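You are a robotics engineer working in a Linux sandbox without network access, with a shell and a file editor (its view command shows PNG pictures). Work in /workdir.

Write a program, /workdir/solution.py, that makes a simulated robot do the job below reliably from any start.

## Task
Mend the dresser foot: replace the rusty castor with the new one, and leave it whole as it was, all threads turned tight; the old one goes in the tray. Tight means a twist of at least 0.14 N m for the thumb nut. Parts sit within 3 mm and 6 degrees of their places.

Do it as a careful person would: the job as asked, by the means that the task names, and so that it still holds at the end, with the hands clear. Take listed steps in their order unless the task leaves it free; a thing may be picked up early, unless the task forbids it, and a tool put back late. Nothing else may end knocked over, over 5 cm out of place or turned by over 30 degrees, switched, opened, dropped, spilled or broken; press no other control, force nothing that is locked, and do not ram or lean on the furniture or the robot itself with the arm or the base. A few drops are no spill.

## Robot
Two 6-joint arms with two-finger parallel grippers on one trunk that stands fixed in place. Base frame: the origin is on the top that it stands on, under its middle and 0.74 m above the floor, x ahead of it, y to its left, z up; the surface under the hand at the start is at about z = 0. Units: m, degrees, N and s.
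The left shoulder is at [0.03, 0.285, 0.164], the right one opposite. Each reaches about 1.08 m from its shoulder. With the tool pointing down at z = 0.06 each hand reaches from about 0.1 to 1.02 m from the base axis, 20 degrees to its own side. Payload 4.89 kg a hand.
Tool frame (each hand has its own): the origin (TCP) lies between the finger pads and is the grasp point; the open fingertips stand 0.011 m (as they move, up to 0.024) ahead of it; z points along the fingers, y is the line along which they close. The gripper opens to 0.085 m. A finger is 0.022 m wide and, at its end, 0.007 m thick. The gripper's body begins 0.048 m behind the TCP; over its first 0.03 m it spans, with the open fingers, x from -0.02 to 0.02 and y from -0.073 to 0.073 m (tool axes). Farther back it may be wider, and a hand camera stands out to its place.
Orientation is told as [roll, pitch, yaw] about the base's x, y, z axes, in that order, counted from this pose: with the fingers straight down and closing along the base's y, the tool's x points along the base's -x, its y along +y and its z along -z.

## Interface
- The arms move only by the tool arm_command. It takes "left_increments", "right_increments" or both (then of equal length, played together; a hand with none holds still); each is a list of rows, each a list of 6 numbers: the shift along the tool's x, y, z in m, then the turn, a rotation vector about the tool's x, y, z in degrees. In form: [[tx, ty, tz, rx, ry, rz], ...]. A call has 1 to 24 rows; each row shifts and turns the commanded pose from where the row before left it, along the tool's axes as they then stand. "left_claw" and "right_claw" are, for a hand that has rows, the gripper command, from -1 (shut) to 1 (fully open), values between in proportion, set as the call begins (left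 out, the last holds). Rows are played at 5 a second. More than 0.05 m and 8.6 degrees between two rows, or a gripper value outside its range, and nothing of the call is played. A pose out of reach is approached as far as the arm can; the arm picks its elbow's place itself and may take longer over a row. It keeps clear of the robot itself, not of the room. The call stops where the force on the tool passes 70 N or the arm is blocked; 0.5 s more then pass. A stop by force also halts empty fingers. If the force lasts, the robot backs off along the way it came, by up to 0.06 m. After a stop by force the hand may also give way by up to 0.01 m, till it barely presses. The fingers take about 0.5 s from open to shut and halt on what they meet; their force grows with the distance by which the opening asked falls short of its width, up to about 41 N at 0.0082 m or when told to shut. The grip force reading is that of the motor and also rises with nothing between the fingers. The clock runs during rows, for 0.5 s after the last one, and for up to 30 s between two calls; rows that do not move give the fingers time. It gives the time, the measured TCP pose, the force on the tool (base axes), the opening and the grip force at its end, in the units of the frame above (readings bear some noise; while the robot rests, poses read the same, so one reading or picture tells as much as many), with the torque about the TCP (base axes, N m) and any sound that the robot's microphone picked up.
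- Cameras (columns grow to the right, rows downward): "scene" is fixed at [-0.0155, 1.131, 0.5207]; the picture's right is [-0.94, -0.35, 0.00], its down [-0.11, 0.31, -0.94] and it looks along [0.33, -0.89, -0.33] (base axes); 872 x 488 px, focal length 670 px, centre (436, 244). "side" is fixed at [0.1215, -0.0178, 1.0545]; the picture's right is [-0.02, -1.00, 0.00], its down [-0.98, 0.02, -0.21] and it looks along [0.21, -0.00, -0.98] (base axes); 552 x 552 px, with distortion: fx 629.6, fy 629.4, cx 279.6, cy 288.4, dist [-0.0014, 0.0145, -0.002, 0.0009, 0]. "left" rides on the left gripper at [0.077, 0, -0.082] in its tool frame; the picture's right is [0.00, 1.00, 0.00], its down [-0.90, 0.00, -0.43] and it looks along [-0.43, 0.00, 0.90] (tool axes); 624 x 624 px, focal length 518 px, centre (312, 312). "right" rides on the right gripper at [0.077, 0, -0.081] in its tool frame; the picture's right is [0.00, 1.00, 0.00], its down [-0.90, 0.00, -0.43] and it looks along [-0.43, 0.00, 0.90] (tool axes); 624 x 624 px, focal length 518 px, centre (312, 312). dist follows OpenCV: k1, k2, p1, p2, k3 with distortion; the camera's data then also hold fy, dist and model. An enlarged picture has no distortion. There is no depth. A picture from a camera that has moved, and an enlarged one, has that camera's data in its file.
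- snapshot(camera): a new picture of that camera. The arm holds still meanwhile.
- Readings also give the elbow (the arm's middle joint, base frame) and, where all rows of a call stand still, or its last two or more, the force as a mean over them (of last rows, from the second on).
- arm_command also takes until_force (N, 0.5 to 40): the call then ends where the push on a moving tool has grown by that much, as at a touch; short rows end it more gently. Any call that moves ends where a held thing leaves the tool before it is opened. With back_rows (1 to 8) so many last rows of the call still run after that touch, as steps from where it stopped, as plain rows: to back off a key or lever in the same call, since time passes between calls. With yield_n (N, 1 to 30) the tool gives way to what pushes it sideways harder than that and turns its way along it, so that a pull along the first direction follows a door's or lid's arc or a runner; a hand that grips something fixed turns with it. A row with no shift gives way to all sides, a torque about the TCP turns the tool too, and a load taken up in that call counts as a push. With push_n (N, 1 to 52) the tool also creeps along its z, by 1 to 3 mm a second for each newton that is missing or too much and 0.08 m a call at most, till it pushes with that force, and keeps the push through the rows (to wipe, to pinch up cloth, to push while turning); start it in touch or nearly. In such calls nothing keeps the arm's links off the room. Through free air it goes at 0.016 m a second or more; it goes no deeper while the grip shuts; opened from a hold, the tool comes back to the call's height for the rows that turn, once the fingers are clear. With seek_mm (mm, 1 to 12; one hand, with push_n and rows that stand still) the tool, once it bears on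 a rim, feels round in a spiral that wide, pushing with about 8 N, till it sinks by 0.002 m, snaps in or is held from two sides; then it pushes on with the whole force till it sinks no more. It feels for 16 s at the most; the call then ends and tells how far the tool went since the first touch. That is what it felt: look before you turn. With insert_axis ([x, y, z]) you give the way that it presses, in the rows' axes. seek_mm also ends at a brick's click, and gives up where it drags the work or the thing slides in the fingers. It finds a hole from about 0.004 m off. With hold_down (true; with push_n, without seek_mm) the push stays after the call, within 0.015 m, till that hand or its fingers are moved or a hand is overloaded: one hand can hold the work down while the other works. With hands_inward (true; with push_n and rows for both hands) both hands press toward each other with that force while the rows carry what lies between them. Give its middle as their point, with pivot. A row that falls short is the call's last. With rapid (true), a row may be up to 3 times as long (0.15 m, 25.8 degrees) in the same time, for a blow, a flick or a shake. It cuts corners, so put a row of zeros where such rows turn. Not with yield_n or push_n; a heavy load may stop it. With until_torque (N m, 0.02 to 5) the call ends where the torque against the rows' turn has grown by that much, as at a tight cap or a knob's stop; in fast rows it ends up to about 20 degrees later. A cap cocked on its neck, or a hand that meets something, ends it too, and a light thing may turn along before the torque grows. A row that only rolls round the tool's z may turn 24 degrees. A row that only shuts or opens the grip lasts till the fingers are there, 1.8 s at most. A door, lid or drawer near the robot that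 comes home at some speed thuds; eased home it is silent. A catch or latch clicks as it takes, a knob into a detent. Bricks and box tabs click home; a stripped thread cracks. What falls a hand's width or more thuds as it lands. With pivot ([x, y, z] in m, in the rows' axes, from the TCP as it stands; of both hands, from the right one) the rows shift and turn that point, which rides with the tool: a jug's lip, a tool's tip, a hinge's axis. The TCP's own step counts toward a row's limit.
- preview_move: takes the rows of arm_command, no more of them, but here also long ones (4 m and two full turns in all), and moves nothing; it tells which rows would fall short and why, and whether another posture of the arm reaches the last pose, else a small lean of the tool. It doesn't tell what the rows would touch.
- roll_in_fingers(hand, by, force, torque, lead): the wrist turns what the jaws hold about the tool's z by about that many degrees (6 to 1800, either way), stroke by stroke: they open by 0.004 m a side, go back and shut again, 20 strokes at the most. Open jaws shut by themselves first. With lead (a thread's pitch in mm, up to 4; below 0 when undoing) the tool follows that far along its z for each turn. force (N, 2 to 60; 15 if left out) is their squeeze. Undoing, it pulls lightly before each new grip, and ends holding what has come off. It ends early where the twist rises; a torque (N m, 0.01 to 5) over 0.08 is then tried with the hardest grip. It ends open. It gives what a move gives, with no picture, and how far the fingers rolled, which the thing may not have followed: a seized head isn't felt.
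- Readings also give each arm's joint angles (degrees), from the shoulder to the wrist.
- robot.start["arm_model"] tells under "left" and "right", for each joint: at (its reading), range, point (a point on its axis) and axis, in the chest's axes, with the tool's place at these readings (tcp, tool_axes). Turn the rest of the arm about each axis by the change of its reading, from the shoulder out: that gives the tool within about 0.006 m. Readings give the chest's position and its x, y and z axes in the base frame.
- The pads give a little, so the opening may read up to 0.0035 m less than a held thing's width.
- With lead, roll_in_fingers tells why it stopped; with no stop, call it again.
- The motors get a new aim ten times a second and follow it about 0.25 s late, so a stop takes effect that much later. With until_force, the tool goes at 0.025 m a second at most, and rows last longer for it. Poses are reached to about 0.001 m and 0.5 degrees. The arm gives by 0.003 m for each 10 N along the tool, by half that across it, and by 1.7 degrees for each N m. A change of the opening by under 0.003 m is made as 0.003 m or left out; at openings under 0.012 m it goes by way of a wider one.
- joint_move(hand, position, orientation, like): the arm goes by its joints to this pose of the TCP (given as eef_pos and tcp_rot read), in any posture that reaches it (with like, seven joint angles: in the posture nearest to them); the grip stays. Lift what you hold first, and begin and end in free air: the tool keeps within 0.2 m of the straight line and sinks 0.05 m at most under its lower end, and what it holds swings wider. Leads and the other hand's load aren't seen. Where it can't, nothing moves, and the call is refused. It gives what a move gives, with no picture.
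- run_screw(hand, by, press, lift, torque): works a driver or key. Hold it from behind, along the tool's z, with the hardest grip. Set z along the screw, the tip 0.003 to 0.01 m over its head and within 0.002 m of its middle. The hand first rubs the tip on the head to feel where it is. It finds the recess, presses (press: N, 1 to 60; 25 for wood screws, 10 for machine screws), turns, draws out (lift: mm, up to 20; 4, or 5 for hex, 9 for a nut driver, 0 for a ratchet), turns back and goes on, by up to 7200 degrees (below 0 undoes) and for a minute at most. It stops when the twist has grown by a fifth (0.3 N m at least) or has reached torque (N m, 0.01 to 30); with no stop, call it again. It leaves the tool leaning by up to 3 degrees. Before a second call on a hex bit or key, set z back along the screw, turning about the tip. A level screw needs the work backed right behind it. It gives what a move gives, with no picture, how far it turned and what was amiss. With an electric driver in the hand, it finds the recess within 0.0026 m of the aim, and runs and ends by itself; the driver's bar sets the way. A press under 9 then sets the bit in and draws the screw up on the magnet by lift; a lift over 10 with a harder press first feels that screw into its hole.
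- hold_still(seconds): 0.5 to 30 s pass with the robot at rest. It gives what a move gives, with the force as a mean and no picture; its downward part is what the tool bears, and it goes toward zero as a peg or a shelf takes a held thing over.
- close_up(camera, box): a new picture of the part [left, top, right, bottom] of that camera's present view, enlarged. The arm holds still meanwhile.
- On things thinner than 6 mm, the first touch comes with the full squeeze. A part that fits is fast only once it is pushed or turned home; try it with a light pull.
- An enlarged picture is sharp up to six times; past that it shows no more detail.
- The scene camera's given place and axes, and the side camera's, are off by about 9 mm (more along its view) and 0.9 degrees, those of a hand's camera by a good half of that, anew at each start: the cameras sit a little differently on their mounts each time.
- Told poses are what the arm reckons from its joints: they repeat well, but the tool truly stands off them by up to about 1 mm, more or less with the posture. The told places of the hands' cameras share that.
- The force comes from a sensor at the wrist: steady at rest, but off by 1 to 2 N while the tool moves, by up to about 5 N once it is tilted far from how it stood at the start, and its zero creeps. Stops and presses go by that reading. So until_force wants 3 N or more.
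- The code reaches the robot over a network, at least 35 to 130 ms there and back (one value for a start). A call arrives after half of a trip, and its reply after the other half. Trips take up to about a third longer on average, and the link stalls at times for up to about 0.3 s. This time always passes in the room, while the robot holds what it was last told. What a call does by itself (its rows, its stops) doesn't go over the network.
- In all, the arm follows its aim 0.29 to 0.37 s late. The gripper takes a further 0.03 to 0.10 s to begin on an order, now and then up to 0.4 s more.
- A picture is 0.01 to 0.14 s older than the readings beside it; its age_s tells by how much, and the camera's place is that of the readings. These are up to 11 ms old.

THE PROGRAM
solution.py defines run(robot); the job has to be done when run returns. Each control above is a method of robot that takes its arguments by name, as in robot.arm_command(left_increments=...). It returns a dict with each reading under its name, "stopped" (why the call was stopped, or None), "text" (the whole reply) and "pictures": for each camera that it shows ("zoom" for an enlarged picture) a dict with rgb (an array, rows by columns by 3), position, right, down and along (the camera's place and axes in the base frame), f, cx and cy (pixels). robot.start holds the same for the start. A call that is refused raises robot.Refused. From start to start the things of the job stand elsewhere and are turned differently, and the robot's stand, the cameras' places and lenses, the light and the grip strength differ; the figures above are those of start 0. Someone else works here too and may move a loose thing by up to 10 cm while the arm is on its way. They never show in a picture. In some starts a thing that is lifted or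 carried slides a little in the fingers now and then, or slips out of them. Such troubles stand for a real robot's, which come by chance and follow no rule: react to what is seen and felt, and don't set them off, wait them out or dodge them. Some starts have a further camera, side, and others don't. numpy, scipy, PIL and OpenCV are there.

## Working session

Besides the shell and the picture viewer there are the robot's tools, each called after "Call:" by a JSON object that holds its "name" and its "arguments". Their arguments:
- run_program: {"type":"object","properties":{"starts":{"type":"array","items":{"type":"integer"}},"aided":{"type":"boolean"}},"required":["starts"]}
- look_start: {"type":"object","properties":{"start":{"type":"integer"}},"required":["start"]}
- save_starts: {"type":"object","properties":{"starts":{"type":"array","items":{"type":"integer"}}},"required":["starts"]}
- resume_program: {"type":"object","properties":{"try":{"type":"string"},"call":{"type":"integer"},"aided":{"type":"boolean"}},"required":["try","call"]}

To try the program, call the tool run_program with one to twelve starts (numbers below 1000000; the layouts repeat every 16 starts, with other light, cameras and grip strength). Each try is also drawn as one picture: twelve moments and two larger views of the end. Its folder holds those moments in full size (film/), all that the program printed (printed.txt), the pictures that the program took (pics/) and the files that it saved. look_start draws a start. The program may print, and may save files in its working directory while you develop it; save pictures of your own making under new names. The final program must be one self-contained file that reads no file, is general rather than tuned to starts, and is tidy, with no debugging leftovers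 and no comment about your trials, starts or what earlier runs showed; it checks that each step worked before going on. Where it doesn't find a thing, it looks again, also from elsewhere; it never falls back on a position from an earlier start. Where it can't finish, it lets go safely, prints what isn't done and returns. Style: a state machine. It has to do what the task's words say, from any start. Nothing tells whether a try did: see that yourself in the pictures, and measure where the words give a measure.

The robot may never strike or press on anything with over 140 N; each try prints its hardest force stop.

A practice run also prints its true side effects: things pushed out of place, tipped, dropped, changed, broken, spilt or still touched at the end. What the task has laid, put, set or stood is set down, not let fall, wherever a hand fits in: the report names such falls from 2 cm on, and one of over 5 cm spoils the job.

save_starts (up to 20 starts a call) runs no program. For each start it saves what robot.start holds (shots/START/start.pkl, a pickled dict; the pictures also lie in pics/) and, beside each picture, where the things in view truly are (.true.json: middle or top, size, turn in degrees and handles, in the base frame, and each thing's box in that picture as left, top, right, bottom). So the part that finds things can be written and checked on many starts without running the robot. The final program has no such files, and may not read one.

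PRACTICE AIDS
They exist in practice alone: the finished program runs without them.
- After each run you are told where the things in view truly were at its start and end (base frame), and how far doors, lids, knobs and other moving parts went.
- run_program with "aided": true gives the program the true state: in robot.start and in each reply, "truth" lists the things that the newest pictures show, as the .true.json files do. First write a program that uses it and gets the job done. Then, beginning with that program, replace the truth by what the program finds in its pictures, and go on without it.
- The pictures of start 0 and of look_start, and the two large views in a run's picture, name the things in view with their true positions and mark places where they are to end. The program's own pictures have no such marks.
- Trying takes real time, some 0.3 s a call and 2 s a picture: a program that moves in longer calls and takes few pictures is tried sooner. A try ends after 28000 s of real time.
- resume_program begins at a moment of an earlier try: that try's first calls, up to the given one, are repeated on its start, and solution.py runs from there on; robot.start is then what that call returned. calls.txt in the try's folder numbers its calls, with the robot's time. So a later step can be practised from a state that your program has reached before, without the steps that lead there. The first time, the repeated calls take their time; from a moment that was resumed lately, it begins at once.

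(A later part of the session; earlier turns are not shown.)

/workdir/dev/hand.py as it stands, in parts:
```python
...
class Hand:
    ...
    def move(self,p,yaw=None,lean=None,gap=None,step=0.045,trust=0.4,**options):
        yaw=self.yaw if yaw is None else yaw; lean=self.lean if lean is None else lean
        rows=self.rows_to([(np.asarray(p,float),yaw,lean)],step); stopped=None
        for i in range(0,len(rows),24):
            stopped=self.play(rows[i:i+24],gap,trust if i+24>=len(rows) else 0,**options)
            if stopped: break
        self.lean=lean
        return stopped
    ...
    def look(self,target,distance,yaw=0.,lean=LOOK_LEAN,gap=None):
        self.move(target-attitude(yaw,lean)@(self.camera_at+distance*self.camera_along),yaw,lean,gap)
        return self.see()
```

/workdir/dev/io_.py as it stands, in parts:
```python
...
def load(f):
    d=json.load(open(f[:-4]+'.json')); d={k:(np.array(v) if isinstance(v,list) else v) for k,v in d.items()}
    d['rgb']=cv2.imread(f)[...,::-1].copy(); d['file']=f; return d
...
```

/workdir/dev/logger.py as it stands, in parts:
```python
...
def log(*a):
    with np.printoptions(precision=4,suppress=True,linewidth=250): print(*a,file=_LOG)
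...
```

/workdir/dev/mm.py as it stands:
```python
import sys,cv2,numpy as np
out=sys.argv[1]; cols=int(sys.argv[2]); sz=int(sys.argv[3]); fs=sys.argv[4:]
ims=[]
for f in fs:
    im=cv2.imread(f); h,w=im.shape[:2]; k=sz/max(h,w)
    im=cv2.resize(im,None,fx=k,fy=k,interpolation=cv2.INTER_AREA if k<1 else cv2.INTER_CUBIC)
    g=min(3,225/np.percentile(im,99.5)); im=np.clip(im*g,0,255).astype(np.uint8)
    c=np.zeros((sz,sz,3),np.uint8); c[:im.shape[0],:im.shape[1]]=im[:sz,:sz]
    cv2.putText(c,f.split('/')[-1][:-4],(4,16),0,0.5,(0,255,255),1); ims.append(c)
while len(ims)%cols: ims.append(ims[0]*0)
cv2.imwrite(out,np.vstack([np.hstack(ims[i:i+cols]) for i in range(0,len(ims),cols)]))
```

```bash
cd /workdir && grep -n -B8 -A22 'STROKE 1860 \[ 0.17' runs/006_start3/log.txt | cut -c1-330; head -c 1500 runs/006_start3/calls.txt
```

```text
325-#214 t405.0 8r {'right_claw': -0.718} [0.3349, -0.166, 0.0821] [-0.2, 0.1, 131.6] F [-2.84, -0.18, -2.42] T [-0.1, -0.09, -0.03] g 0.0231 34.1 
326-STROKE 1530 [-2.9  -0.26 -2.55]
327-#215 t407.6 8r {'right_claw': -0.247} [0.3355, -0.1659, 0.0826] [-0.3, 0.1, 41.4] F [-0.92, 0.72, 0.62] T [-0.11, -0.08, 0.0] g 0.0321 0.1 
328-#216 t410.1 8r {'right_claw': -0.718} [0.3347, -0.1659, 0.083] [-0.2, 0.1, 131.4] F [-2.58, -0.69, -1.76] T [-0.08, -0.04, -0.01] g 0.0228 35.0 
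329-STROKE 1620 [-1.66 -1.41 -2.38]
330-#217 t412.6 8r {'right_claw': -0.247} [0.335, -0.1658, 0.0831] [-0.2, 0.0, 41.6] F [-1.0, -0.06, -0.13] T [0.03, -0.15, 0.0] g 0.0321 0.0 
331-#218 t414.8 7r  [0.3351, -0.1657, 0.0826] [0.3, -0.4, -100.2] F [-0.9, 0.7, 0.4] T [-0.1, -0.12, 0.01] g 0.0321 0.0 
332-#219 t418.7 15r {'right_claw': -0.718} [0.3352, -0.1656, 0.0852] [-0.1, 0.3, 139.8] F [-0.83, 0.31, -0.24] T [-0.04, -0.11, 0.0] g 0.012 0.0 
333:STROKE 1860 [ 0.17  0.37 -0.11]
334-#220 t419.6 1r {'until_force': 4} [0.3351, -0.1655, 0.0893] [-0.1, 0.3, 139.8] F [-0.6, 0.3, -0.4] T [-0.05, -0.09, -0.02] g 0.012 0.0 
335-OFF? None
336-#221 snapshot 
337-   TRUTH [('dresser foot', [0.407, -0.113, 0.04], -73.0, 0), ('new castor', [0.179, -0.302, 0.014], 105.0, 0), ('nut', [0.42, -0.282, 0.017], 22.0, 0), ('nut', [0.42, -0.343, 0.017], 38.0, 0), ('nut', [0.374, -0.183, 0.065], 140.0, 0), ('rusty castor', [0.401, -0.124, 0.054], -73.0, 0), ('rusty fork', [0.387, -0.129, 0.067],
338-#222 t420.8 2r  [0.3348, -0.1655, 0.1506] [-0.2, 0.3, 139.8] F [-0.7, -0.5, 0.3] T [0.07, -0.08, -0.01] g 0.012 0.0 
339-#223 t422.9 7r  [0.4206, -0.4032, 0.1494] [-0.1, -0.3, 90.1] F [-0.7, 0.2, -0.2] T [-0.04, -0.11, 0.0] g 0.012 0.1 
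340-#224 t424.3 3r  [0.4195, -0.4028, 0.0517] [0.4, 0.0, 90.2] F [-0.4, 0.2, -0.3] T [-0.01, -0.05, 0.01] g 0.012 0.1 
341-#225 snapshot 
342-   TRUTH [('dresser foot', [0.407, -0.113, 0.04], -73.0, 0), ('new castor', [0.179, -0.302, 0.014], 105.0, 0), ('nut', [0.42, -0.282, 0.017], 22.0, 0), ('nut', [0.42, -0.343, 0.017], 38.0, 0), ('nut', [0.374, -0.183, 0.065], 140.0, 0), ('rusty castor', [0.401, -0.124, 0.054], -73.0, 0), ('new fork', [0.194, -0.298, 0.027], -
343-#226 t426.1 1r {'until_force': 4} [0.4207, -0.4034, 0.0334] [0.3, 0.0, 90.2] F [-0.6, 0.9, 0.1] T [-0.13, -0.08, 0.0] g 0.012 0.1 stopped in row 1 (right hand): the force on the tool changed by as much as was asked; the commanded pose now lies on the row's line, as far along as the tool got
344-#227 t427.3 1r {'right_claw': -0.059} [0.4204, -0.4034, 0.0333] [0.3, 0.0, 90.2] F [-1.19, 0.47, -0.08] T [-0.06, -0.15, 0.0] g 0.0399 0.0 
345-#228 snapshot 
346-   TRUTH [('dresser foot', [0.407, -0.113, 0.04], -73.0, 0), ('new castor', [0.179, -0.302, 0.014], 105.0, 0), ('nut', [0.42, -0.282, 0.017], 22.0, 0), ('nut', [0.42, -0.343, 0.017], 38.0, 0), ('nut', [0.374, -0.183, 0.065], 140.0, 0), ('rusty castor', [0.401, -0.124, 0.054], -73.0, 0), ('new fork', [0.194, -0.298, 0.027], 0
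347-#229 t428.3 1r  [0.4193, -0.403, 0.07] [-0.2, -0.1, 90.2] F [-0.5, -0.2, -1.0] T [0.02, -0.06, -0.02] g 0.0399 0.1 
348-#230 snapshot 
349-   TRUTH [('dresser foot', [0.407, -0.113, 0.04], -73.0, 0), ('new castor', [0.179, -0.302, 0.014], 105.0, 0), ('nut', [0.42, -0.282, 0.017], 22.0, 0), ('nut', [0.42, -0.343, 0.017], 38.0, 0), ('nut', [0.374, -0.183, 0.065], 140.0, 0), ('rusty castor', [0.401, -0.124, 0.054], -73.0, 0), ('new fork', [0.194, -0.298, 0.027], 0
350-#231 t429.7 3r {'right_claw': 0.176} [0.4188, -0.4033, 0.1602] [-0.3, -0.1, 90.2] F [-0.5, 0.6, 0.0] T [-0.09, -0.08, -0.01] g 0.0501 0.0 
351-#232 t432.8 12r  [0.3868, -0.113, 0.2193] [-0.4, 25.5, -0.1] F [-0.8, -0.3, -0.6] T [0.07, -0.09, -0.02] g 0.0501 0.0 
352-#233 snapshot 
353-   TRUTH [('dresser foot', [0.407, -0.113, 0.04], -73.0, 0), ('new castor', [0.179, -0.302, 0.014], 105.0, 0), ('nut', [0.42, -0.282, 0.017], 22.0, 0), ('nut', [0.42, -0.343, 0.017], 38.0, 0), ('nut', [0.374, -0.183, 0.065], 140.0, 0), ('rusty castor', [0.401, -0.124, 0.054], -73.0, 0), ('rusty fork', [0.387, -0.129, 0.067],
354-OLD -78.0 0.1985737410886465
355-#234 t435.9 11r  [0.3544, -0.1192, 0.1496] [-0.2, -0.1, -78.2] F [-0.1, 0.0, -0.3] T [0.01, -0.03, 0.0] g 0.0501 0.1 
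1 1.6 s arm_command
2 4.5 s arm_command
3 5.4 s arm_command
4 8.7 s arm_command
5 8.7 s snapshot
6 10.4 s arm_command
7 10.4 s snapshot
8 13.9 s arm_command
9 13.9 s snapshot
10 17.2 s arm_command
11 17.3 s snapshot
12 19.7 s arm_command
13 19.7 s snapshot
14 22.2 s arm_command
15 22.2 s snapshot
16 26.0 s arm_command
17 28.3 s arm_command
18 28.4 s snapshot
19 29.9 s arm_command
20 32.2 s arm_command
21 33.2 s arm_command
22 33.2 s snapshot
23 34.9 s arm_command
24 36.1 s arm_command
25 36.1 s snapshot
26 38.7 s arm_command
27 41.6 s arm_command
28 41.7 s snapshot
29 44.2 s arm_command
30 47.2 s arm_command
31 49.7 s arm_command
32 52.7 s arm_command
33 55.2 s arm_command
34 56.2 s arm_command
35 56.3 s snapshot
36 57.2 s arm_command
37 59.7 s arm_command
38 62.3 s arm_command
39 64.8 s arm_command
40 67.3 s arm_command
41 69.9 s arm_command
42 69.9 s snapshot
43 72.9 s arm_command
44 75.4 s arm_command
45 77.9 s arm_command
46 80.5 s arm_command
47 83.0 s arm_command
48 85.5 s arm_command
49 88.0 s arm_command
50 90.6 s arm_command
51 93.1 s arm_command
52 95.6 s arm_command
53 95.7 s snapshot
54 98.2 s arm_command
55 100.8 s arm_command
56 103.3 s arm_command
57 105.8 s arm_command
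58 108.3 s arm_command
59 109.3 s arm_command
60 109.4 s snapshot
61 110.3 s arm_command
62 112.9 s arm_command
63 115.4 s arm_command
64 118.3 s arm_command
65 120.9 s arm_command
66 123.4 s arm_command
67 123.5 s snapshot
68 126.0 s arm_command
69 128.5 s arm_command
70 131.3 s arm_command
71 
```

```bash
cd /workdir
cat > dev/tl.py <<'E'
import sys,ast
last={}
n=None
for l in open(sys.argv[1]):
    if l.startswith('#'): n=l.split()[0]
    if l.startswith('   TRUTH'):
        T=ast.literal_eval(l[9:].strip()); out=[]
        for name,c,y,t in T:
            if name=='nut' and len(sys.argv)<3: continue
            if name=='nut': out.append((name,c,y,t)); continue
            if last.get(name)!=(c,y,t): out.append((name,c,y,t)); last[name]=(c,y,t)
        if out: print(n,out)
E
for s in 0 4; do echo == $s; python3 dev/tl.py runs/006_start$s/log.txt | cut -c1-250; grep -n -E '^(OFF\? None|NUT|TRAY|NEW|GRASP|OLD)' runs/006_start$s/log.txt | tr '\n' ';'; done
```

```text
== 0
#5 [('dresser foot', [0.359, 0.004, 0.04], -68.0, 0), ('new castor', [0.213, -0.276, 0.014], -32.0, 0), ('rusty castor', [0.353, -0.008, 0.054], -68.0, 0), ('rusty fork', [0.339, -0.013, 0.067], 0.0, '')]
#7 [('new fork', [0.205, -0.288, 0.027], -0.0, '')]
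#28 [('rusty fork', [0.339, -0.014, 0.067], 0.0, '')]
#39 [('rusty fork', [0.34, -0.014, 0.067], 0.0, '')]
#50 [('rusty fork', [0.339, -0.014, 0.067], 0.0, '')]
#103 [('rusty castor', [0.353, -0.009, 0.054], -68.0, 0)]
#110 [('dresser foot', [0.359, 0.003, 0.04], -68.0, 0)]
#122 [('rusty fork', [0.34, -0.015, 0.067], 0.0, '')]
#131 [('rusty fork', [0.339, -0.014, 0.067], 0.0, '')]
#136 [('rusty fork', [0.339, -0.015, 0.067], 0.0, '')]
#142 [('dresser foot', [0.359, 0.004, 0.04], -68.0, 0), ('new castor', [0.213, -0.275, 0.014], -32.0, 0), ('rusty castor', [0.354, -0.008, 0.054], -68.0, 0), ('rusty fork', [0.34, -0.013, 0.067], -33.4, '')]
#151 [('rusty castor', [0.354, -0.009, 0.054], -68.0, 0), ('rusty fork', [0.34, -0.015, 0.067], 11.3, '')]
#181 [('dresser foot', [0.36, 0.004, 0.04], -68.0, 0)]
#186 [('dresser foot', [0.36, 0.004, 0.04], -67.0, 0), ('rusty castor', [0.354, -0.009, 0.054], -67.0, 0), ('rusty fork', [0.341, -0.015, 0.067], 11.3, '')]
#195 [('dresser foot', [0.36, 0.004, 0.04], -68.0, 0), ('rusty castor', [0.354, -0.009, 0.054], -68.0, 0), ('rusty fork', [0.34, -0.015, 0.067], 11.3, '')]
#206 [('dresser foot', [0.36, 0.004, 0.04], -67.0, 0)]
#218 [('dresser foot', [0.36, 0.005, 0.04], -68.0, 0), ('rusty castor', [0.354, -0.007, 0.054], -68.0, 0), ('rusty fork', [0.341, -0.013, 0.067], 19.6, '')]
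#238 [('rusty castor', [0.354, -0.007, 0.054], -67.0, 0), ('rusty fork', [0.341, -0.013, 0.067], 19.4, '')]
#241 [('rusty castor', [0.354, -0.007, 0.073], -68.0, 0), ('rusty fork', [0.34, -0.013, 0.087], 19.7, '')]
#248 [('rusty castor', [0.29, 0.251, 0.086], -68.0, 0), ('rusty fork', [0.277, 0.245, 0.1], 19.7, '')]
#252 [('rusty castor', [0.291, 0.251, 0.018], -68.0, 0), ('rusty fork', [0.277, 0.245, 0.031], 19.7, '')]
#280 [('new fork', [0.205, -0.288, 0.027], 2.4, '')]
#283 [('new castor', [0.214, -0.275, 0.025], -32.0, 0), ('new fork', [0.206, -0.288, 0.039], 2.5, '')]
#286 [('new castor', [0.351, -0.166, 0.089], -32.0, 0), ('new fork', [0.343, -0.179, 0.102], 2.5, '')]
#288 [('new castor', [0.358, -0.194, 0.09], -122.0, 0), ('new fork', [0.345, -0.186, 0.103], 1.8, '')]
#290 [('new castor', [0.357, -0.024, 0.09], -122.0, 0), ('new fork', [0.344, -0.016, 0.103], 1.8, '')]
#292 [('new castor', [0.357, -0.023, 0.075], -122.0, 0), ('new fork', [0.345, -0.016, 0.088], 1.8, '')]
32:NUT [0.3922 0.007  0.067 ] 0.8263888888888888 [0.0001 0.    ];109:OFF? None;129:NUT [0.2957 0.0207 0.067 ] 0.8194444444444444 [ 0.0001 -0.0001];228:OFF? None;248:NUT [ 0.3332 -0.0689  0.067 ] 0.9513888888888888 [0. 0.];330:OFF? None;349:OLD -138.0 0.594496528121979;366:TRAY 0 True;368:TRAY 60 True;370:TRAY -60 False;372:TRAY 120 True;402:NEW [ 0.2057 -0.2876  0.012 ] 58.46572781965059 -120.0 0.7638105108150748;409:GRASP 60.0 15;== 4
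#5 [('dresser foot', [0.405, 0.126, 0.04], -80.0, 0), ('new castor', [0.231, -0.137, 0.014], -82.0, 0), ('rusty castor', [0.396, 0.115, 0.054], -80.0, 0), ('rusty fork', [0.382, 0.112, 0.067], 0.0, ''), ('new fork', [0.216, -0.139, 0.027], -0.0, '')]
#28 [('rusty castor', [0.397, 0.115, 0.054], -80.0, 0)]
#42 [('dresser foot', [0.405, 0.125, 0.04], -80.0, 0)]
#75 [('dresser foot', [0.404, 0.126, 0.04], -80.0, 0), ('rusty castor', [0.396, 0.115, 0.054], -80.0, 0), ('rusty fork', [0.381, 0.113, 0.067], 0.0, '')]
#82 [('dresser foot', [0.405, 0.126, 0.04], -80.0, 0), ('rusty fork', [0.382, 0.113, 0.067], 0.0, '')]
#113 [('dresser foot', [0.404, 0.126, 0.04], -80.0, 0), ('rusty fork', [0.381, 0.112, 0.067], 0.0, '')]
#116 [('dresser foot', [0.405, 0.126, 0.04], -80.0, 0), ('rusty fork', [0.382, 0.113, 0.067], 0.0, '')]
#127 [('rusty fork', [0.382, 0.112, 0.067], 0.0, '')]
#134 [('rusty fork', [0.382, 0.113, 0.067], 0.0, '')]
#141 [('rusty fork', [0.382, 0.112, 0.067], 0.0, '')]
#144 [('rusty fork', [0.382, 0.113, 0.067], 0.0, '')]
#152 [('dresser foot', [0.405, 0.127, 0.04], -79.0, 0), ('rusty castor', [0.397, 0.116, 0.054], -79.0, 0), ('rusty fork', [0.383, 0.114, 0.067], -30.3, '')]
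#161 [('rusty castor', [0.396, 0.115, 0.054], -79.0, 0), ('rusty fork', [0.382, 0.112, 0.067], 13.0, '')]
#180 [('dresser foot', [0.404, 0.127, 0.04], -79.0, 0)]
#191 [('dresser foot', [0.404, 0.127, 0.04], -80.0, 0), ('rusty castor', [0.396, 0.115, 0.054], -80.0, 0)]
#200 [('dresser foot', [0.405, 0.127, 0.04], -79.0, 0), ('rusty castor', [0.397, 0.115, 0.054], -79.0, 0)]
#216 [('dresser foot', [0.405, 0.126, 0.04], -79.0, 0), ('rusty castor', [0.396, 0.115, 0.054], -79.0, 0)]
#228 [('dresser foot', [0.405, 0.127, 0.04], -80.0, 0), ('rusty castor', [0.397, 0.117, 0.054], -80.0, 0), ('rusty fork', [0.382, 0.114, 0.067], 16.4, '')]
#248 [('rusty castor', [0.397, 0.116, 0.054], -80.0, 0), ('rusty fork', [0.383, 0.113, 0.067], 7.3, '')]
#251 [('rusty castor', [0.398, 0.116, 0.074], -80.0, 0), ('rusty fork', [0.383, 0.113, 0.087], 7.2, '')]
#258 [('rusty castor', [0.316, 0.304, 0.086], -80.0, 0), ('rusty fork', [0.302, 0.301, 0.099], 7.2, '')]
#262 [('rusty castor', [0.315, 0.307, 0.039], -81.0, 18), ('rusty fork', [0.298, 0.308, 0.051], -13.5, '')]
32:NUT [0.438  0.1223 0.067 ] 0.8888888888888888 [ 0.0001 -0.0002];124:OFF? None;145:NUT [0.3463 0.1553 0.067 ] 0.8611111111111112 [ 0.0002 -0.0002];244:OFF? None;264:NUT [0.3638 0.0608 0.067 ] 0.9513888888888888 [ 0.0001 -0.0001];346:OFF? None;365:OLD -162.0 0.3591467960574122;382:TRAY 0 False;384:TRAY 60 True;386:TRAY -60 True;388:TRAY 120 True;418:NEW [ 0.2166 -0.1386  0.012 ] 8.008542197933414 -172.5 0.7988329874412827;420:GRASP 7.5 0;
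```

```bash
cd /workdir && grep -A70 '^OLD' runs/006_start4/log.txt | grep -v TRUTH | cut -c1-220
```

```text
OLD -162.0 0.3591467960574122
#241 t441.2 4r  [0.3779, 0.1108, 0.15] [0.1, 0.3, 17.9] F [0.6, -0.2, -0.4] T [0.02, 0.07, 0.01] g 0.0505 0.0 
#242 t442.1 1r  [0.3776, 0.1106, 0.1147] [0.1, 0.1, 18.0] F [0.6, -0.5, -0.5] T [0.08, 0.08, 0.01] g 0.0505 0.1 
#243 t443.6 1r {'until_force': 5} [0.3766, 0.1114, 0.0969] [0.1, 0.0, 18.0] F [0.7, -0.8, 0.3] T [0.12, 0.08, 0.02] g 0.0505 0.1 
#244 snapshot 
#245 t444.8 2r  [0.3766, 0.1113, 0.0969] [0.1, 0.0, 18.0] F [0.48, -0.78, 0.4] T [0.11, 0.07, 0.02] g 0.0505 0.1 
#246 t446.1 1r {'right_claw': -1.0} [0.3768, 0.1109, 0.0971] [0.1, 0.0, 18.0] F [-0.12, -0.62, 0.31] T [-0.06, 0.04, 0.0] g 0.0251 37.7 
#247 t447.2 2r  [0.3769, 0.111, 0.0971] [0.1, -0.1, 18.0] F [0.18, -0.44, 0.24] T [-0.05, 0.11, 0.03] g 0.0251 37.6 
#248 snapshot 
#249 t448.8 1r {'until_force': 12} [0.3772, 0.1109, 0.1173] [0.1, 0.0, 18.0] F [0.0, -0.9, -3.3] T [0.14, 0.02, -0.01] g 0.0251 37.7 
#250 t450.0 2r  [0.3772, 0.1109, 0.1172] [0.1, 0.0, 18.0] F [0.01, -0.73, -3.31] T [0.1, 0.01, -0.01] g 0.0251 37.5 
#251 snapshot 
#252 t451.0 1r  [0.3769, 0.1108, 0.1297] [0.1, 0.0, 18.0] F [0.5, -0.5, -3.5] T [0.07, 0.08, 0.0] g 0.0251 37.7 
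#253 preview_move right hand would fall short: row 3, 4 (row 3: the arm would meet the other arm; short by 0.07 m and 0.0 degrees; no clear posture reaches the last pose from here; it does
TRAY 0 False
#254 preview_move every row is in reach
TRAY 60 True
#255 preview_move every row is in reach
TRAY -60 True
#256 preview_move every row is in reach
TRAY 120 True
#257 t453.1 7r  [0.2956, 0.2994, 0.1293] [-0.3, -0.1, 17.9] F [0.9, -0.5, -2.9] T [0.06, 0.14, 0.0] g 0.0251 37.6 right hand out of reach, approached as far as the arm can: row 6 (row 6: the arm would meet the other arm;
#258 snapshot 
#259 t454.2 2r  [0.2959, 0.2992, 0.1296] [-0.3, -0.1, 17.9] F [0.8, -0.4, -3.0] T [0.04, 0.12, 0.0] g 0.0251 38.3 right hand out of reach, approached as far as the arm can: row 1 (row 1: the arm would meet the other arm;
#260 t455.1 3r {'until_force': 4} [0.2959, 0.2992, 0.1295] [-0.3, -0.1, 17.9] F [0.9, -0.4, -3.0] T [0.05, 0.15, 0.0] g 0.0251 38.0 right hand out of reach, approached as far as the arm can: row 1 (row 1: the arm would m
#261 t456.2 1r {'right_claw': 0.176} [0.2959, 0.2992, 0.1295] [-0.3, -0.1, 17.9] F [0.73, -0.33, -1.05] T [0.04, 0.1, 0.0] g 0.0505 0.1 
#262 snapshot 
#263 t457.2 2r  [0.2959, 0.2992, 0.1295] [-0.3, -0.1, 17.9] F [0.9, -0.2, -0.4] T [0.04, 0.14, -0.01] g 0.0505 0.1 right hand out of reach, approached as far as the arm can: row 1 (row 1: the arm would meet the other arm
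#264 snapshot 
#265 t459.2 6r  [0.4162, 0.1128, 0.2198] [0.6, 25.7, 0.1] F [-0.1, 0.5, 0.0] T [-0.09, -0.01, 0.01] g 0.0505 0.0 
#266 snapshot 
#267 close_up 
#268 t461.9 9r  [0.3778, 0.1042, 0.1655] [-0.1, 0.1, 60.1] F [0.7, -0.4, -0.4] T [0.05, 0.08, 0.02] g 0.0505 0.1 
#269 snapshot 
#270 t465.9 16r  [0.3782, 0.1207, 0.1658] [-0.1, 0.0, -59.9] F [0.2, -0.4, -0.1] T [0.05, 0.02, 0.0] g 0.0505 0.0 
#271 snapshot 
#272 t468.4 8r  [0.3778, 0.1203, 0.2489] [0.1, 0.2, 0.0] F [0.6, -0.4, -0.6] T [0.05, 0.1, 0.0] g 0.0505 0.0 
#273 t471.0 9r  [0.3145, -0.2403, 0.3229] [0.2, 25.5, 0.0] F [-0.2, 0.6, 0.2] T [-0.09, -0.04, 0.04] g 0.0505 0.1 
#274 snapshot 
#275 t473.6 5r  [0.2494, -0.1389, 0.1847] [-0.3, 25.6, 0.1] F [0.3, -0.4, 0.3] T [0.06, 0.01, -0.03] g 0.0505 0.0 
#276 snapshot 
NEW [ 0.2166 -0.1386  0.012 ] 8.008542197933414 -172.5 0.7988329874412827
#277 preview_move every row is in reach
GRASP 7.5 0
#278 t475.4 4r  [0.2233, -0.1398, 0.1857] [-0.1, 7.4, 5.2] F [0.8, 0.0, -0.5] T [0.0, 0.12, -0.01] g 0.0505 0.1 the right forearm leant on something, up to 121 N | hardest press of base, trunk or arm so far: 64 N | stops
#279 t476.1 3r  [0.2231, -0.1403, 0.1834] [-0.2, 7.2, 5.1] F [-0.8, -0.5, -0.5] T [0.08, -0.04, 0.0] g 0.0505 0.0 the right forearm leant on something, up to 73 N | hardest press of base, trunk or arm so far: 71 N | stop
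#280 snapshot 
#281 t477.3 3r {'until_force': 5} [0.2239, -0.1408, 0.1793] [-0.3, 6.8, 4.9] F [0.4, -0.1, 0.1] T [0.02, 0.06, 0.01] g 0.0505 0.1 the right forearm leant on something, up to 71 N | hardest press of base, trunk or arm so 
#282 t478.4 2r  [0.224, -0.141, 0.1789] [-0.3, 6.8, 4.9] F [0.17, -0.05, 0.13] T [0.02, 0.01, 0.01] g 0.0505 0.1 the right forearm leant on something, up to 22 N | hardest press of base, trunk or arm so far: 71 N | stops
#283 t479.7 1r {'right_claw': -1.0} [0.224, -0.141, 0.1787] [-0.4, 6.7, 4.9] F [0.22, -0.04, 0.1] T [0.02, 0.03, 0.02] g 0.0 30.4 the right forearm leant on something, up to 13 N | hardest press of base, trunk or arm so 
#284 t480.8 2r  [0.224, -0.141, 0.1787] [-0.4, 6.7, 4.9] F [0.2, -0.03, 0.08] T [0.0, 0.01, 0.01] g 0.0 30.5 the right forearm leant on something, up to 9 N | hardest press of base, trunk or arm so far: 71 N | stops so f
#285 snapshot 
#286 t481.8 3r  [0.2243, -0.1407, 0.176] [-0.3, 6.5, 4.8] F [0.2, -0.5, 0.1] T [0.07, 0.03, -0.02] g 0.0 30.3 the right forearm leant on something, up to 40 N | hardest press of base, trunk or arm so far: 71 N | stops so
#287 t482.9 2r  [0.2241, -0.1408, 0.1761] [-0.3, 6.5, 4.8] F [0.09, -0.07, 0.1] T [0.03, 0.02, 0.0] g 0.0 30.3 the right forearm leant on something, up to 5 N | hardest press of base, trunk or arm so far: 71 N | stops so
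#288 snapshot 
#289 t484.6 2r  [0.2245, -0.1288, 0.1747] [-0.5, 6.2, 4.7] F [0.5, -0.3, -0.4] T [0.06, 0.06, -0.02] g 0.0 30.8 the right forearm leant on something, up to 52 N | hardest press of base, trunk or arm so far: 71 N | stops 
```

```bash
cd /workdir && ls runs/006_start4 runs/006_start4/film; grep -n 'leant' -r runs/006_start4/*.txt | cut -c1-400 | head -5; tail -30 runs/006_start4/printed.txt | cut -c1-300
```

```text
runs/006_start4:
calls.txt
film
film.png
log.txt
pics
printed.txt
solution.py

runs/006_start4/film:
00_0s.png
01_23s.png
02_47s.png
03_74s.png
04_97s.png
05_127s.png
06_159s.png
07_197s.png
08_249s.png
09_329s.png
10_410s.png
11_492s.png
runs/006_start4/log.txt:421:#278 t475.4 4r  [0.2233, -0.1398, 0.1857] [-0.1, 7.4, 5.2] F [0.8, 0.0, -0.5] T [0.0, 0.12, -0.01] g 0.0505 0.1 the right forearm leant on something, up to 121 N | hardest press of base, trunk or arm so far: 64 N | stops so far: 1 | stopped in row 4 (right hand): the arm was blocke
runs/006_start4/log.txt:422:#279 t476.1 3r  [0.2231, -0.1403, 0.1834] [-0.2, 7.2, 5.1] F [-0.8, -0.5, -0.5] T [0.08, -0.04, 0.0] g 0.0505 0.0 the right forearm leant on something, up to 73 N | hardest press of base, trunk or arm so far: 71 N | stops so far: 2 | stopped in row 1 (right hand): the arm was blocked
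runs/006_start4/log.txt:425:#281 t477.3 3r {'until_force': 5} [0.2239, -0.1408, 0.1793] [-0.3, 6.8, 4.9] F [0.4, -0.1, 0.1] T [0.02, 0.06, 0.01] g 0.0505 0.1 the right forearm leant on something, up to 71 N | hardest press of base, trunk or arm so far: 71 N | stops so far: 3 | stopped in row 1 (right hand): the arm was blocked
runs/006_start4/log.txt:426:#282 t478.4 2r  [0.224, -0.141, 0.1789] [-0.3, 6.8, 4.9] F [0.17, -0.05, 0.13] T [0.02, 0.01, 0.01] g 0.0505 0.1 the right forearm leant on something, up to 22 N | hardest press of base, trunk or arm so far: 71 N | stops so far: 3
runs/006_start4/log.txt:427:#283 t479.7 1r {'right_claw': -1.0} [0.224, -0.141, 0.1787] [-0.4, 6.7, 4.9] F [0.22, -0.04, 0.1] T [0.02, 0.03, 0.02] g 0.0 30.4 the right forearm leant on something, up to 13 N | hardest press of base, trunk or arm so far: 71 N | stops so far: 3
```

View /workdir/runs/006_start4/film.png

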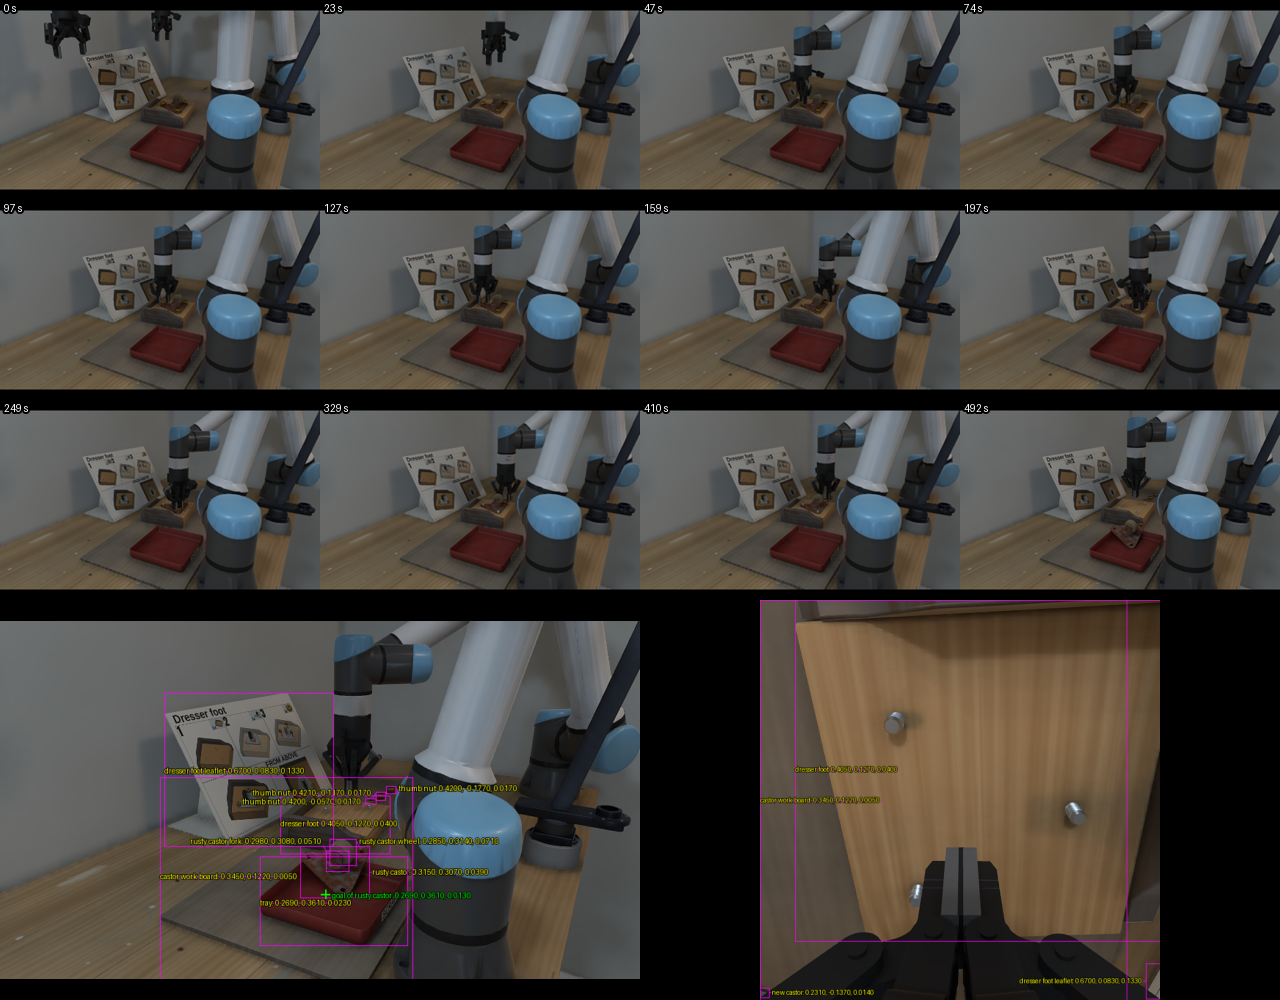

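```bash
cd /workdir && python3 dev/mm.py pics/a.png 2 780 runs/006_start4/film/11_492s.png shots/4/pics/*scene.png shots/4/pics/*side.png shots/0/pics/*side.png; ls shots/*/pics/*side.png; python3 - <<'E'
import pickle,json
for s in range(16):
    d=pickle.load(open(f'/workdir/shots/{s}/start.pkl','rb'))
    print(s,{k:[round(float(x),3) for x in v['position']] for k,v in d['pictures'].items() if k in('scene','side')},d['chest position'],d['arm_model']['right']['point'][0],d['arm_model']['left']['point'][0])
d=pickle.load(open(f'/workdir/shots/4/start.pkl','rb'))
print(d['arm_model']['right'])
print(d['text'])
E
```

```text
shots/0/pics/000_side.png
shots/1/pics/000_side.png
shots/10/pics/000_side.png
shots/11/pics/000_side.png
shots/12/pics/000_side.png
shots/13/pics/000_side.png
shots/14/pics/000_side.png
shots/15/pics/000_side.png
shots/2/pics/000_side.png
shots/3/pics/000_side.png
shots/4/pics/000_side.png
shots/5/pics/000_side.png
shots/6/pics/000_side.png
shots/7/pics/000_side.png
shots/8/pics/000_side.png
shots/9/pics/000_side.png
0 {'scene': [-0.015, 1.131, 0.521], 'side': [0.121, -0.018, 1.054]} [0.0, 0.0, 0.1641] [0.06, -0.42, 0.0] [0.06, 0.42, 0.0]
1 {'scene': [0.018, 0.736, 0.407], 'side': [0.123, 0.004, 1.04]} [0.0, 0.0001, 0.1642] [0.06, -0.42, 0.0] [0.06, 0.42, 0.0]
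2 {'scene': [0.078, 0.764, 0.424], 'side': [-0.035, 0.119, 0.968]} [-0.0001, -0.0, 0.164] [0.06, -0.42, 0.0] [0.06, 0.42, 0.0]
3 {'scene': [0.015, 0.748, 0.5], 'side': [0.022, -0.174, 1.105]} [0.0001, -0.0001, 0.1641] [0.06, -0.42, 0.0] [0.06, 0.42, 0.0]
4 {'scene': [-0.084, 0.919, 0.418], 'side': [0.102, -0.17, 1.026]} [-0.0001, 0.0001, 0.164] [0.06, -0.42, 0.0] [0.06, 0.42, 0.0]
5 {'scene': [0.172, 0.811, 0.52], 'side': [0.147, 0.054, 1.048]} [-0.0, -0.0002, 0.164] [0.06, -0.42, 0.0] [0.06, 0.42, 0.0]
6 {'scene': [-0.103, 0.718, 0.473], 'side': [0.009, 0.021, 1.089]} [-0.0, -0.0, 0.1641] [0.06, -0.42, 0.0] [0.06, 0.42, 0.0]
7 {'scene': [0.04, 0.769, 0.494], 'side': [0.076, -0.007, 1.017]} [-0.0, 0.0001, 0.1639] [0.06, -0.42, 0.0] [0.06, 0.42, 0.0]
8 {'scene': [0.025, 0.748, 0.471], 'side': [0.051, -0.1, 1.001]} [-0.0002, -0.0001, 0.1641] [0.06, -0.42, 0.0] [0.06, 0.42, 0.0]
9 {'scene': [0.191, 0.821, 0.506], 'side': [-0.014, 0.011, 0.979]} [-0.0002, 0.0, 0.164] [0.06, -0.42, 0.0] [0.06, 0.42, 0.0]
10 {'scene': [-0.055, 0.703, 0.53], 'side': [-0.0, 0.12, 0.99]} [0.0001, -0.0, 0.1638] [0.06, -0.42, 0.0] [0.06, 0.42, 0.0]
11 {'scene': [0.073, 0.91, 0.546], 'side': [0.045, -0.053, 1.089]} [-0.0, 0.0001, 0.164] [0.06, -0.42, 0.0] [0.06, 0.42, 0.0]
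12 {'scene': [0.146, 1.214, 0.426], 'side': [0.036, -0.045, 1.069]} [0.0001, -0.0, 0.1642] [0.06, -0.42, 0.0] [0.06, 0.42, 0.0]
13 {'scene': [0.072, 0.943, 0.332], 'side': [0.114, 0.014, 1.089]} [-0.0001, 0.0001, 0.1638] [0.06, -0.42, 0.0] [0.06, 0.42, 0.0]
14 {'scene': [0.045, 0.778, 0.378], 'side': [-0.014, 0.016, 1.317]} [0.0001, -0.0001, 0.1638] [0.06, -0.42, 0.0] [0.06, 0.42, 0.0]
15 {'scene': [-0.109, 1.126, 0.661], 'side': [0.077, 0.218, 0.974]} [-0.0001, 0.0, 0.1639] [0.06, -0.42, 0.0] [0.06, 0.42, 0.0]
{'at': [22.94, 14.35, 0.0, 77.89, 92.25, 90.0, 22.95], 'range': [[-170.0, 170.0], [-95.0, 112.0], [0.0, 0.0], [2.0, 164.0], [-66.0, 273.0], [-170.0, 170.0], [-175.0, 175.0]], 'point': [[0.06, -0.42, 0.0], [0.0062, -0.2929, 0.0], [0.0062, -0.2929, 0.0], [0.1543, -0.3725, 0.4118], [0.515, -0.2199, 0.3964], [0.4655, -0.1029, 0.3964], [0.5576, -0.0639, 0.2964]], 'axis': [[0.0, 0.0, 1.0], [-0.3897, 0.9209, 0.0], [0.0, 0.0, 0.0], [-0.3897, 0.9209, 0.0], [0.3897, -0.9209, 0.0], [-0.9209, -0.3897, -0.0001], [0.0001, 0.0001, -1.0]], 'slides': [False, False, False, False, False, False, False], 'tcp': [0.5576, -0.0639, 0.1544], 'tool_axes': [[-1.0, 0.0002, -0.0001], [0.0002, 1.0, 0.0001], [0.0001, 0.0001, -1.0]]}
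time: 0.0
left_eef_pos: [0.5805, 0.4485, 0.311]
left_tcp_rot: [0.0, 0.0, 0.0]
left_ft_force: [0.0, 0.0, 0.0]
left_torque: [0.0, 0.0, 0.0]
left_finger_gap: 0.0851
left_gripper_force: 0.1
left_joint angles: [-18.1, 1.8, 0.0, 93.4, 95.2, 90.0, -18.0]
left_elbow: [0.075, 0.417, 0.5891]
right_eef_pos: [0.5576, -0.064, 0.3186]
right_tcp_rot: [0.0, 0.0, 0.0]
right_ft_force: [0.0, 0.2, 0.0]
right_torque: [-0.03, 0.0, 0.0]
right_finger_gap: 0.0851
right_gripper_force: 0.1
right_joint angles: [22.9, 14.3, 0.0, 77.9, 92.2, 90.0, 22.9]
right_elbow: [0.1539, -0.373, 0.5761]
chest position: [-0.0001, 0.0001, 0.164]
chest axes: [[1.0, 0.0, 0.0], [0.0, 1.0, 0.0], [0.0, 0.0, 1.0]]
```

View /workdir/pics/a.png

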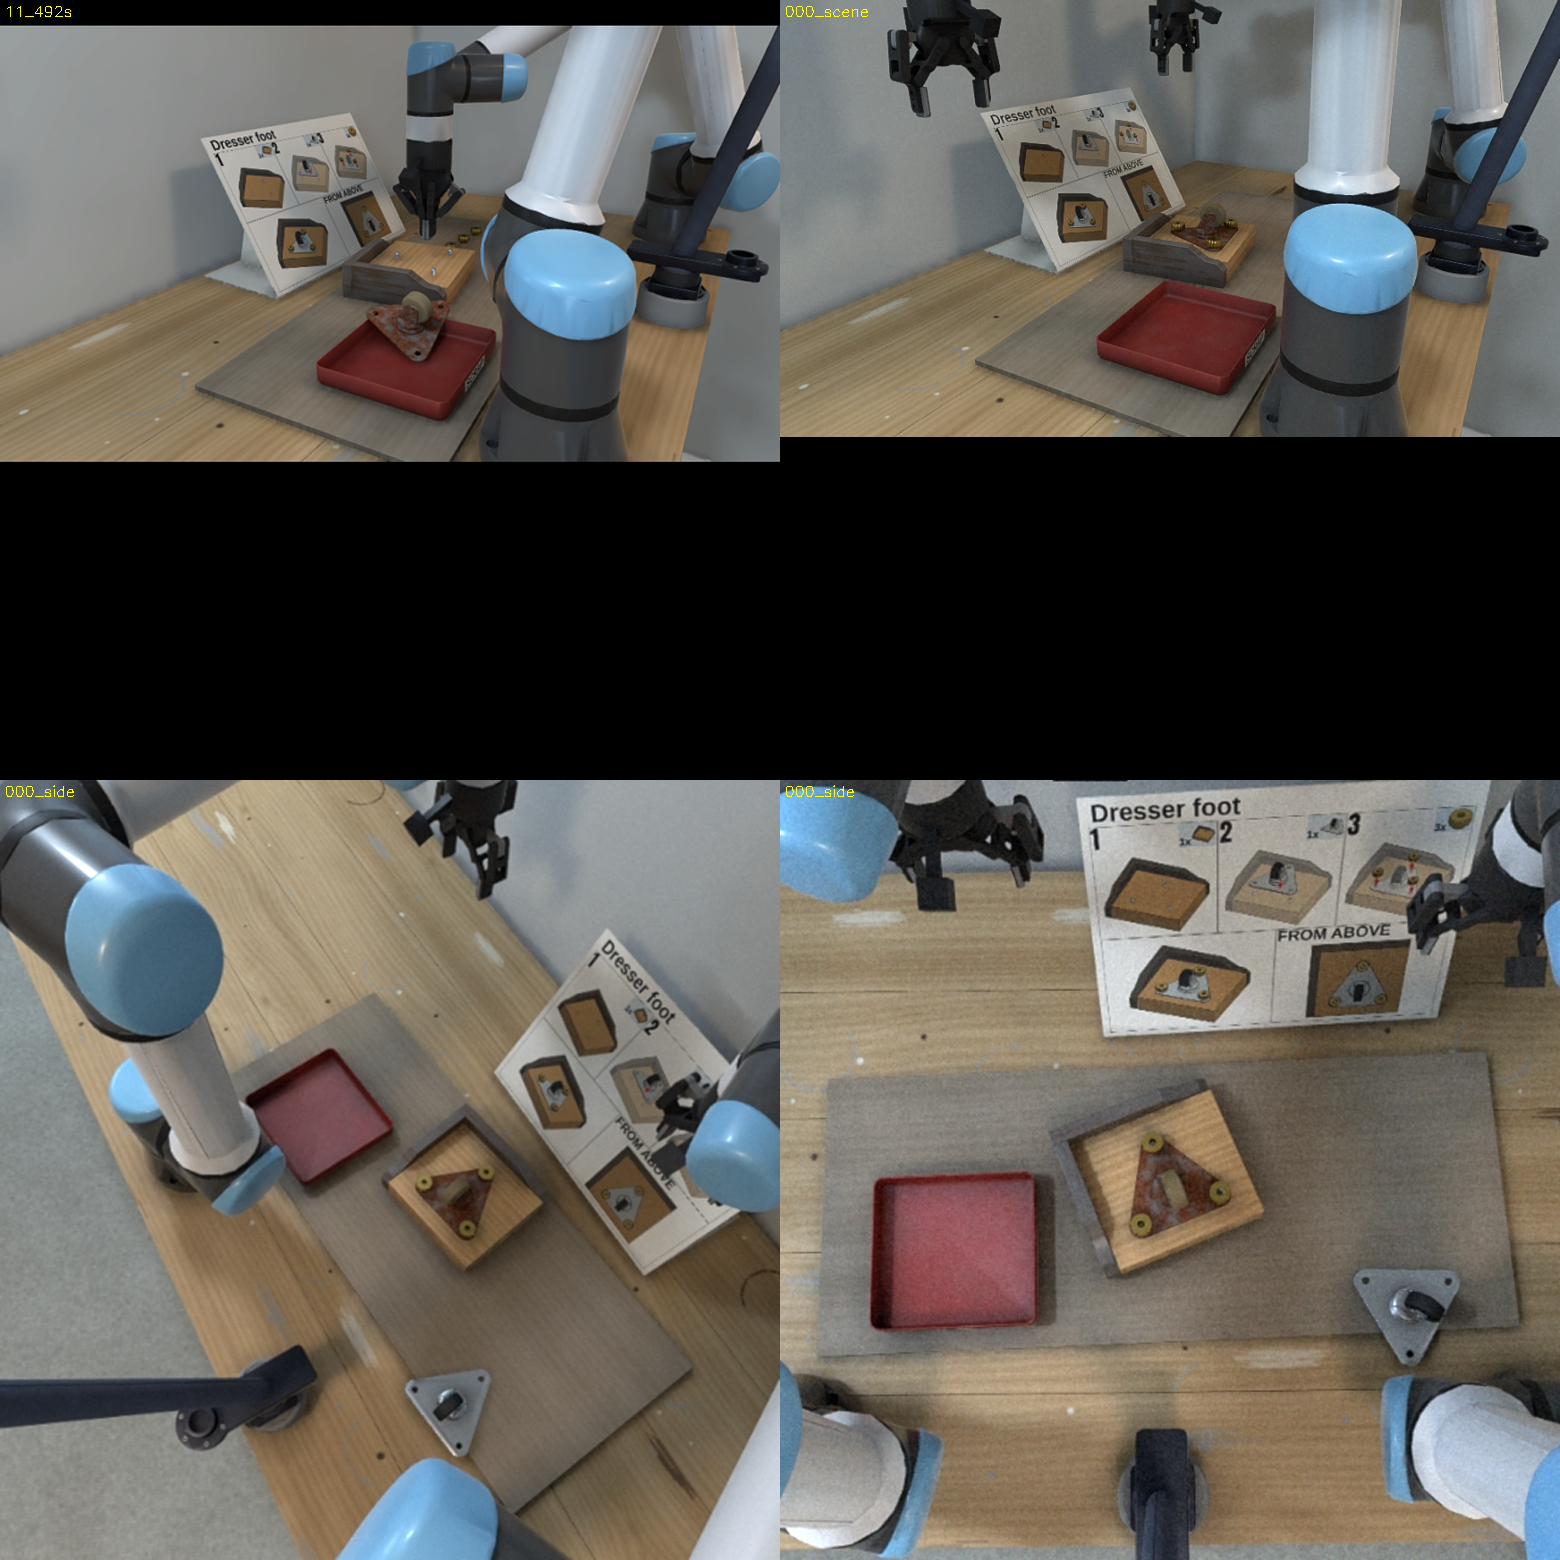

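```bash
cd /workdir && cat > dev/e2.py <<'E'
def run(robot):
    h,l=Hand(robot,'right'),Hand(robot,'left')
    l.move([*l.aim[:2],0.42]); l.move([0.45,0.50,0.45])
    h.move([*h.aim[:2],0.36])
    v=h.look(np.array([0.28,-0.24,0.01]),0.42)
    h.look(np.array([0.2166,-0.1386,0.012]),0.28)
    log(h.reading['text'])
    for t in (0.25,0.5,0.65,0.8,0.9,1):
        s=h.move(np.array([0.2494,-0.1389,0.1847])*(1-t)+t*np.array([.2107,-.1394,.187]),7.5*t,25.6*(1-t))
        log(h.reading['text'])
        if s or 'leant' in h.reading['text']: break
    robot.snapshot(camera='scene'); robot.snapshot(camera='side')
E
cat dev/vis.py dev/hand.py dev/e2.py dev/logger.py > solution.py
```

```text
(no output)
```

Call:
{"name": "run_program", "arguments": {"starts": [4,0], "aided": true}}

```text
start 4: the program ran to its end; ended at 12 s after 13 calls; force stops 0; side effects: none; picture: runs/007_start4/film.png
truly, at the start (base frame, m): dresser foot middle [0.405, 0.126, 0.04], turned -80.0 degrees; new castor middle [0.231, -0.137, 0.014], turned -82.0 degrees; thumb nut middle [0.438, 0.122, 0.06], turned -80.0 degrees; thumb nut middle [0.347, 0.155, 0.06], turned -80.0 degrees; thumb nut middle [0.364, 0.06, 0.06], turned -80.0 degrees; rusty castor middle [0.396, 0.115, 0.054], turned -80.0 degrees; scrap tray top [0.269, 0.361, 0.013], turned -85.0 degrees; dresser foot leaflet middle [0.67, 0.083, 0.133], turned -90.0 degrees; rusty castor wheel middle [0.373, 0.111, 0.09], turned to -0.0 degrees (shut 0.0, open 360.0); rusty castor fork middle [0.382, 0.112, 0.067], turned to 0.0 degrees (shut 0.0, open 360.0); castor work board middle [0.345, 0.122, 0.005], turned -85.0 degrees; tray middle [0.269, 0.361, 0.023], turned -85.0 degrees; new castor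 wheel middle [0.207, -0.141, 0.05], turned to 0.0 degrees (shut 0.0, open 360.0)
truly, at the end (base frame, m): dresser foot middle [0.405, 0.126, 0.04], turned -80.0 degrees; new castor middle [0.231, -0.137, 0.014], turned -82.0 degrees; thumb nut middle [0.438, 0.122, 0.06], turned -80.0 degrees; thumb nut middle [0.347, 0.155, 0.06], turned -80.0 degrees; thumb nut middle [0.364, 0.06, 0.06], turned -80.0 degrees; rusty castor middle [0.396, 0.115, 0.054], turned -80.0 degrees; scrap tray top [0.269, 0.361, 0.013], turned -85.0 degrees; new castor wheel middle [0.207, -0.141, 0.05], turned to 0.0 degrees (shut 0.0, open 360.0); new castor fork middle [0.216, -0.139, 0.027], turned to -0.0 degrees (shut 0.0, open 360.0); rusty castor wheel middle [0.373, 0.111, 0.09], turned to -0.0 degrees (shut 0.0, open 360.0); rusty castor fork middle [0.382, 0.112, 0.067], turned to 0.0 degrees (shut 0.0, open 360.0); castor work board middle [0.345, 0.122, 0.005], turned -85.0 degrees
truly, parts that move: rusty castor wheel turns from 0 (shut) to 360 (open) degrees: -0 at the start, -0 to -0 on the way, -0 at the end; rusty castor fork turns from 0 (shut) to 360 (open) degrees: 0 at the start, 0 to 0 on the way, 0 at the end; new castor wheel turns from 0 (shut) to 360 (open) degrees: 0 at the start, 0 to 0 on the way, 0 at the end; new castor fork turns from 0 (shut) to 360 (open) degrees: -0 at the start, -0 to -0 on the way, -0 at the end

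start 0: the program ran to its end; ended at 14 s after 15 calls; force stops 0; side effects: none; picture: runs/007_start0/film.png
truly, at the start (base frame, m): dresser foot middle [0.359, 0.004, 0.04], turned -68.0 degrees; new castor middle [0.213, -0.276, 0.014], turned -32.0 degrees; thumb nut middle [0.392, 0.008, 0.06], turned -68.0 degrees; thumb nut middle [0.296, 0.022, 0.06], turned -68.0 degrees; thumb nut middle [0.332, -0.068, 0.06], turned -68.0 degrees; rusty castor middle [0.353, -0.008, 0.054], turned -68.0 degrees; scrap tray top [0.274, 0.241, 0.013], turned -88.0 degrees; dresser foot leaflet middle [0.652, -0.135, 0.133], turned -87.0 degrees; rusty castor wheel middle [0.331, -0.017, 0.09], turned to -0.0 degrees (shut 0.0, open 360.0); rusty castor fork middle [0.339, -0.013, 0.067], turned to 0.0 degrees (shut 0.0, open 360.0); new castor wheel middle [0.2, -0.296, 0.05], turned to 0.0 degrees (shut 0.0, open 360.0); new castor fork middle [0.205, -0.288, 0.027], turned to -0.0 degrees (shut 0.0, open 360.0); castor work board middle [0.337, -0.002, 0.005], turned -88.0 degrees; tray middle [0.274, 0.241, 0.023], turned -88.0 degrees
truly, at the end (base frame, m): dresser foot middle [0.359, 0.004, 0.04], turned -68.0 degrees; new castor middle [0.213, -0.276, 0.014], turned -32.0 degrees; thumb nut middle [0.392, 0.008, 0.06], turned -68.0 degrees; thumb nut middle [0.296, 0.022, 0.06], turned -68.0 degrees; thumb nut middle [0.332, -0.068, 0.06], turned -68.0 degrees; rusty castor middle [0.353, -0.008, 0.054], turned -68.0 degrees; scrap tray top [0.274, 0.241, 0.013], turned -88.0 degrees; rusty castor wheel middle [0.331, -0.017, 0.09], turned to -0.0 degrees (shut 0.0, open 360.0); new castor wheel middle [0.2, -0.296, 0.05],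 turned to 0.0 degrees (shut 0.0, open 360.0); rusty castor fork middle [0.339, -0.013, 0.067], turned to 0.0 degrees (shut 0.0, open 360.0); new castor fork middle [0.205, -0.288, 0.027], turned to -0.0 degrees (shut 0.0, open 360.0); castor work board middle [0.337, -0.002, 0.005], turned -88.0 degrees; tray middle [0.274, 0.241, 0.023], turned -88.0 degrees; dresser foot leaflet middle [0.652, -0.135, 0.133], turned -87.0 degrees
truly, parts that move: rusty castor wheel turns from 0 (shut) to 360 (open) degrees: -0 at the start, -0 to -0 on the way, -0 at the end; rusty castor fork turns from 0 (shut) to 360 (open) degrees: 0 at the start, 0 to 0 on the way, 0 at the end; new castor wheel turns from 0 (shut) to 360 (open) degrees: 0 at the start, 0 to 0 on the way, 0 at the end; new castor fork turns from 0 (shut) to 360 (open) degrees: -0 at the start, -0 to -0 on the way, -0 at the end
```

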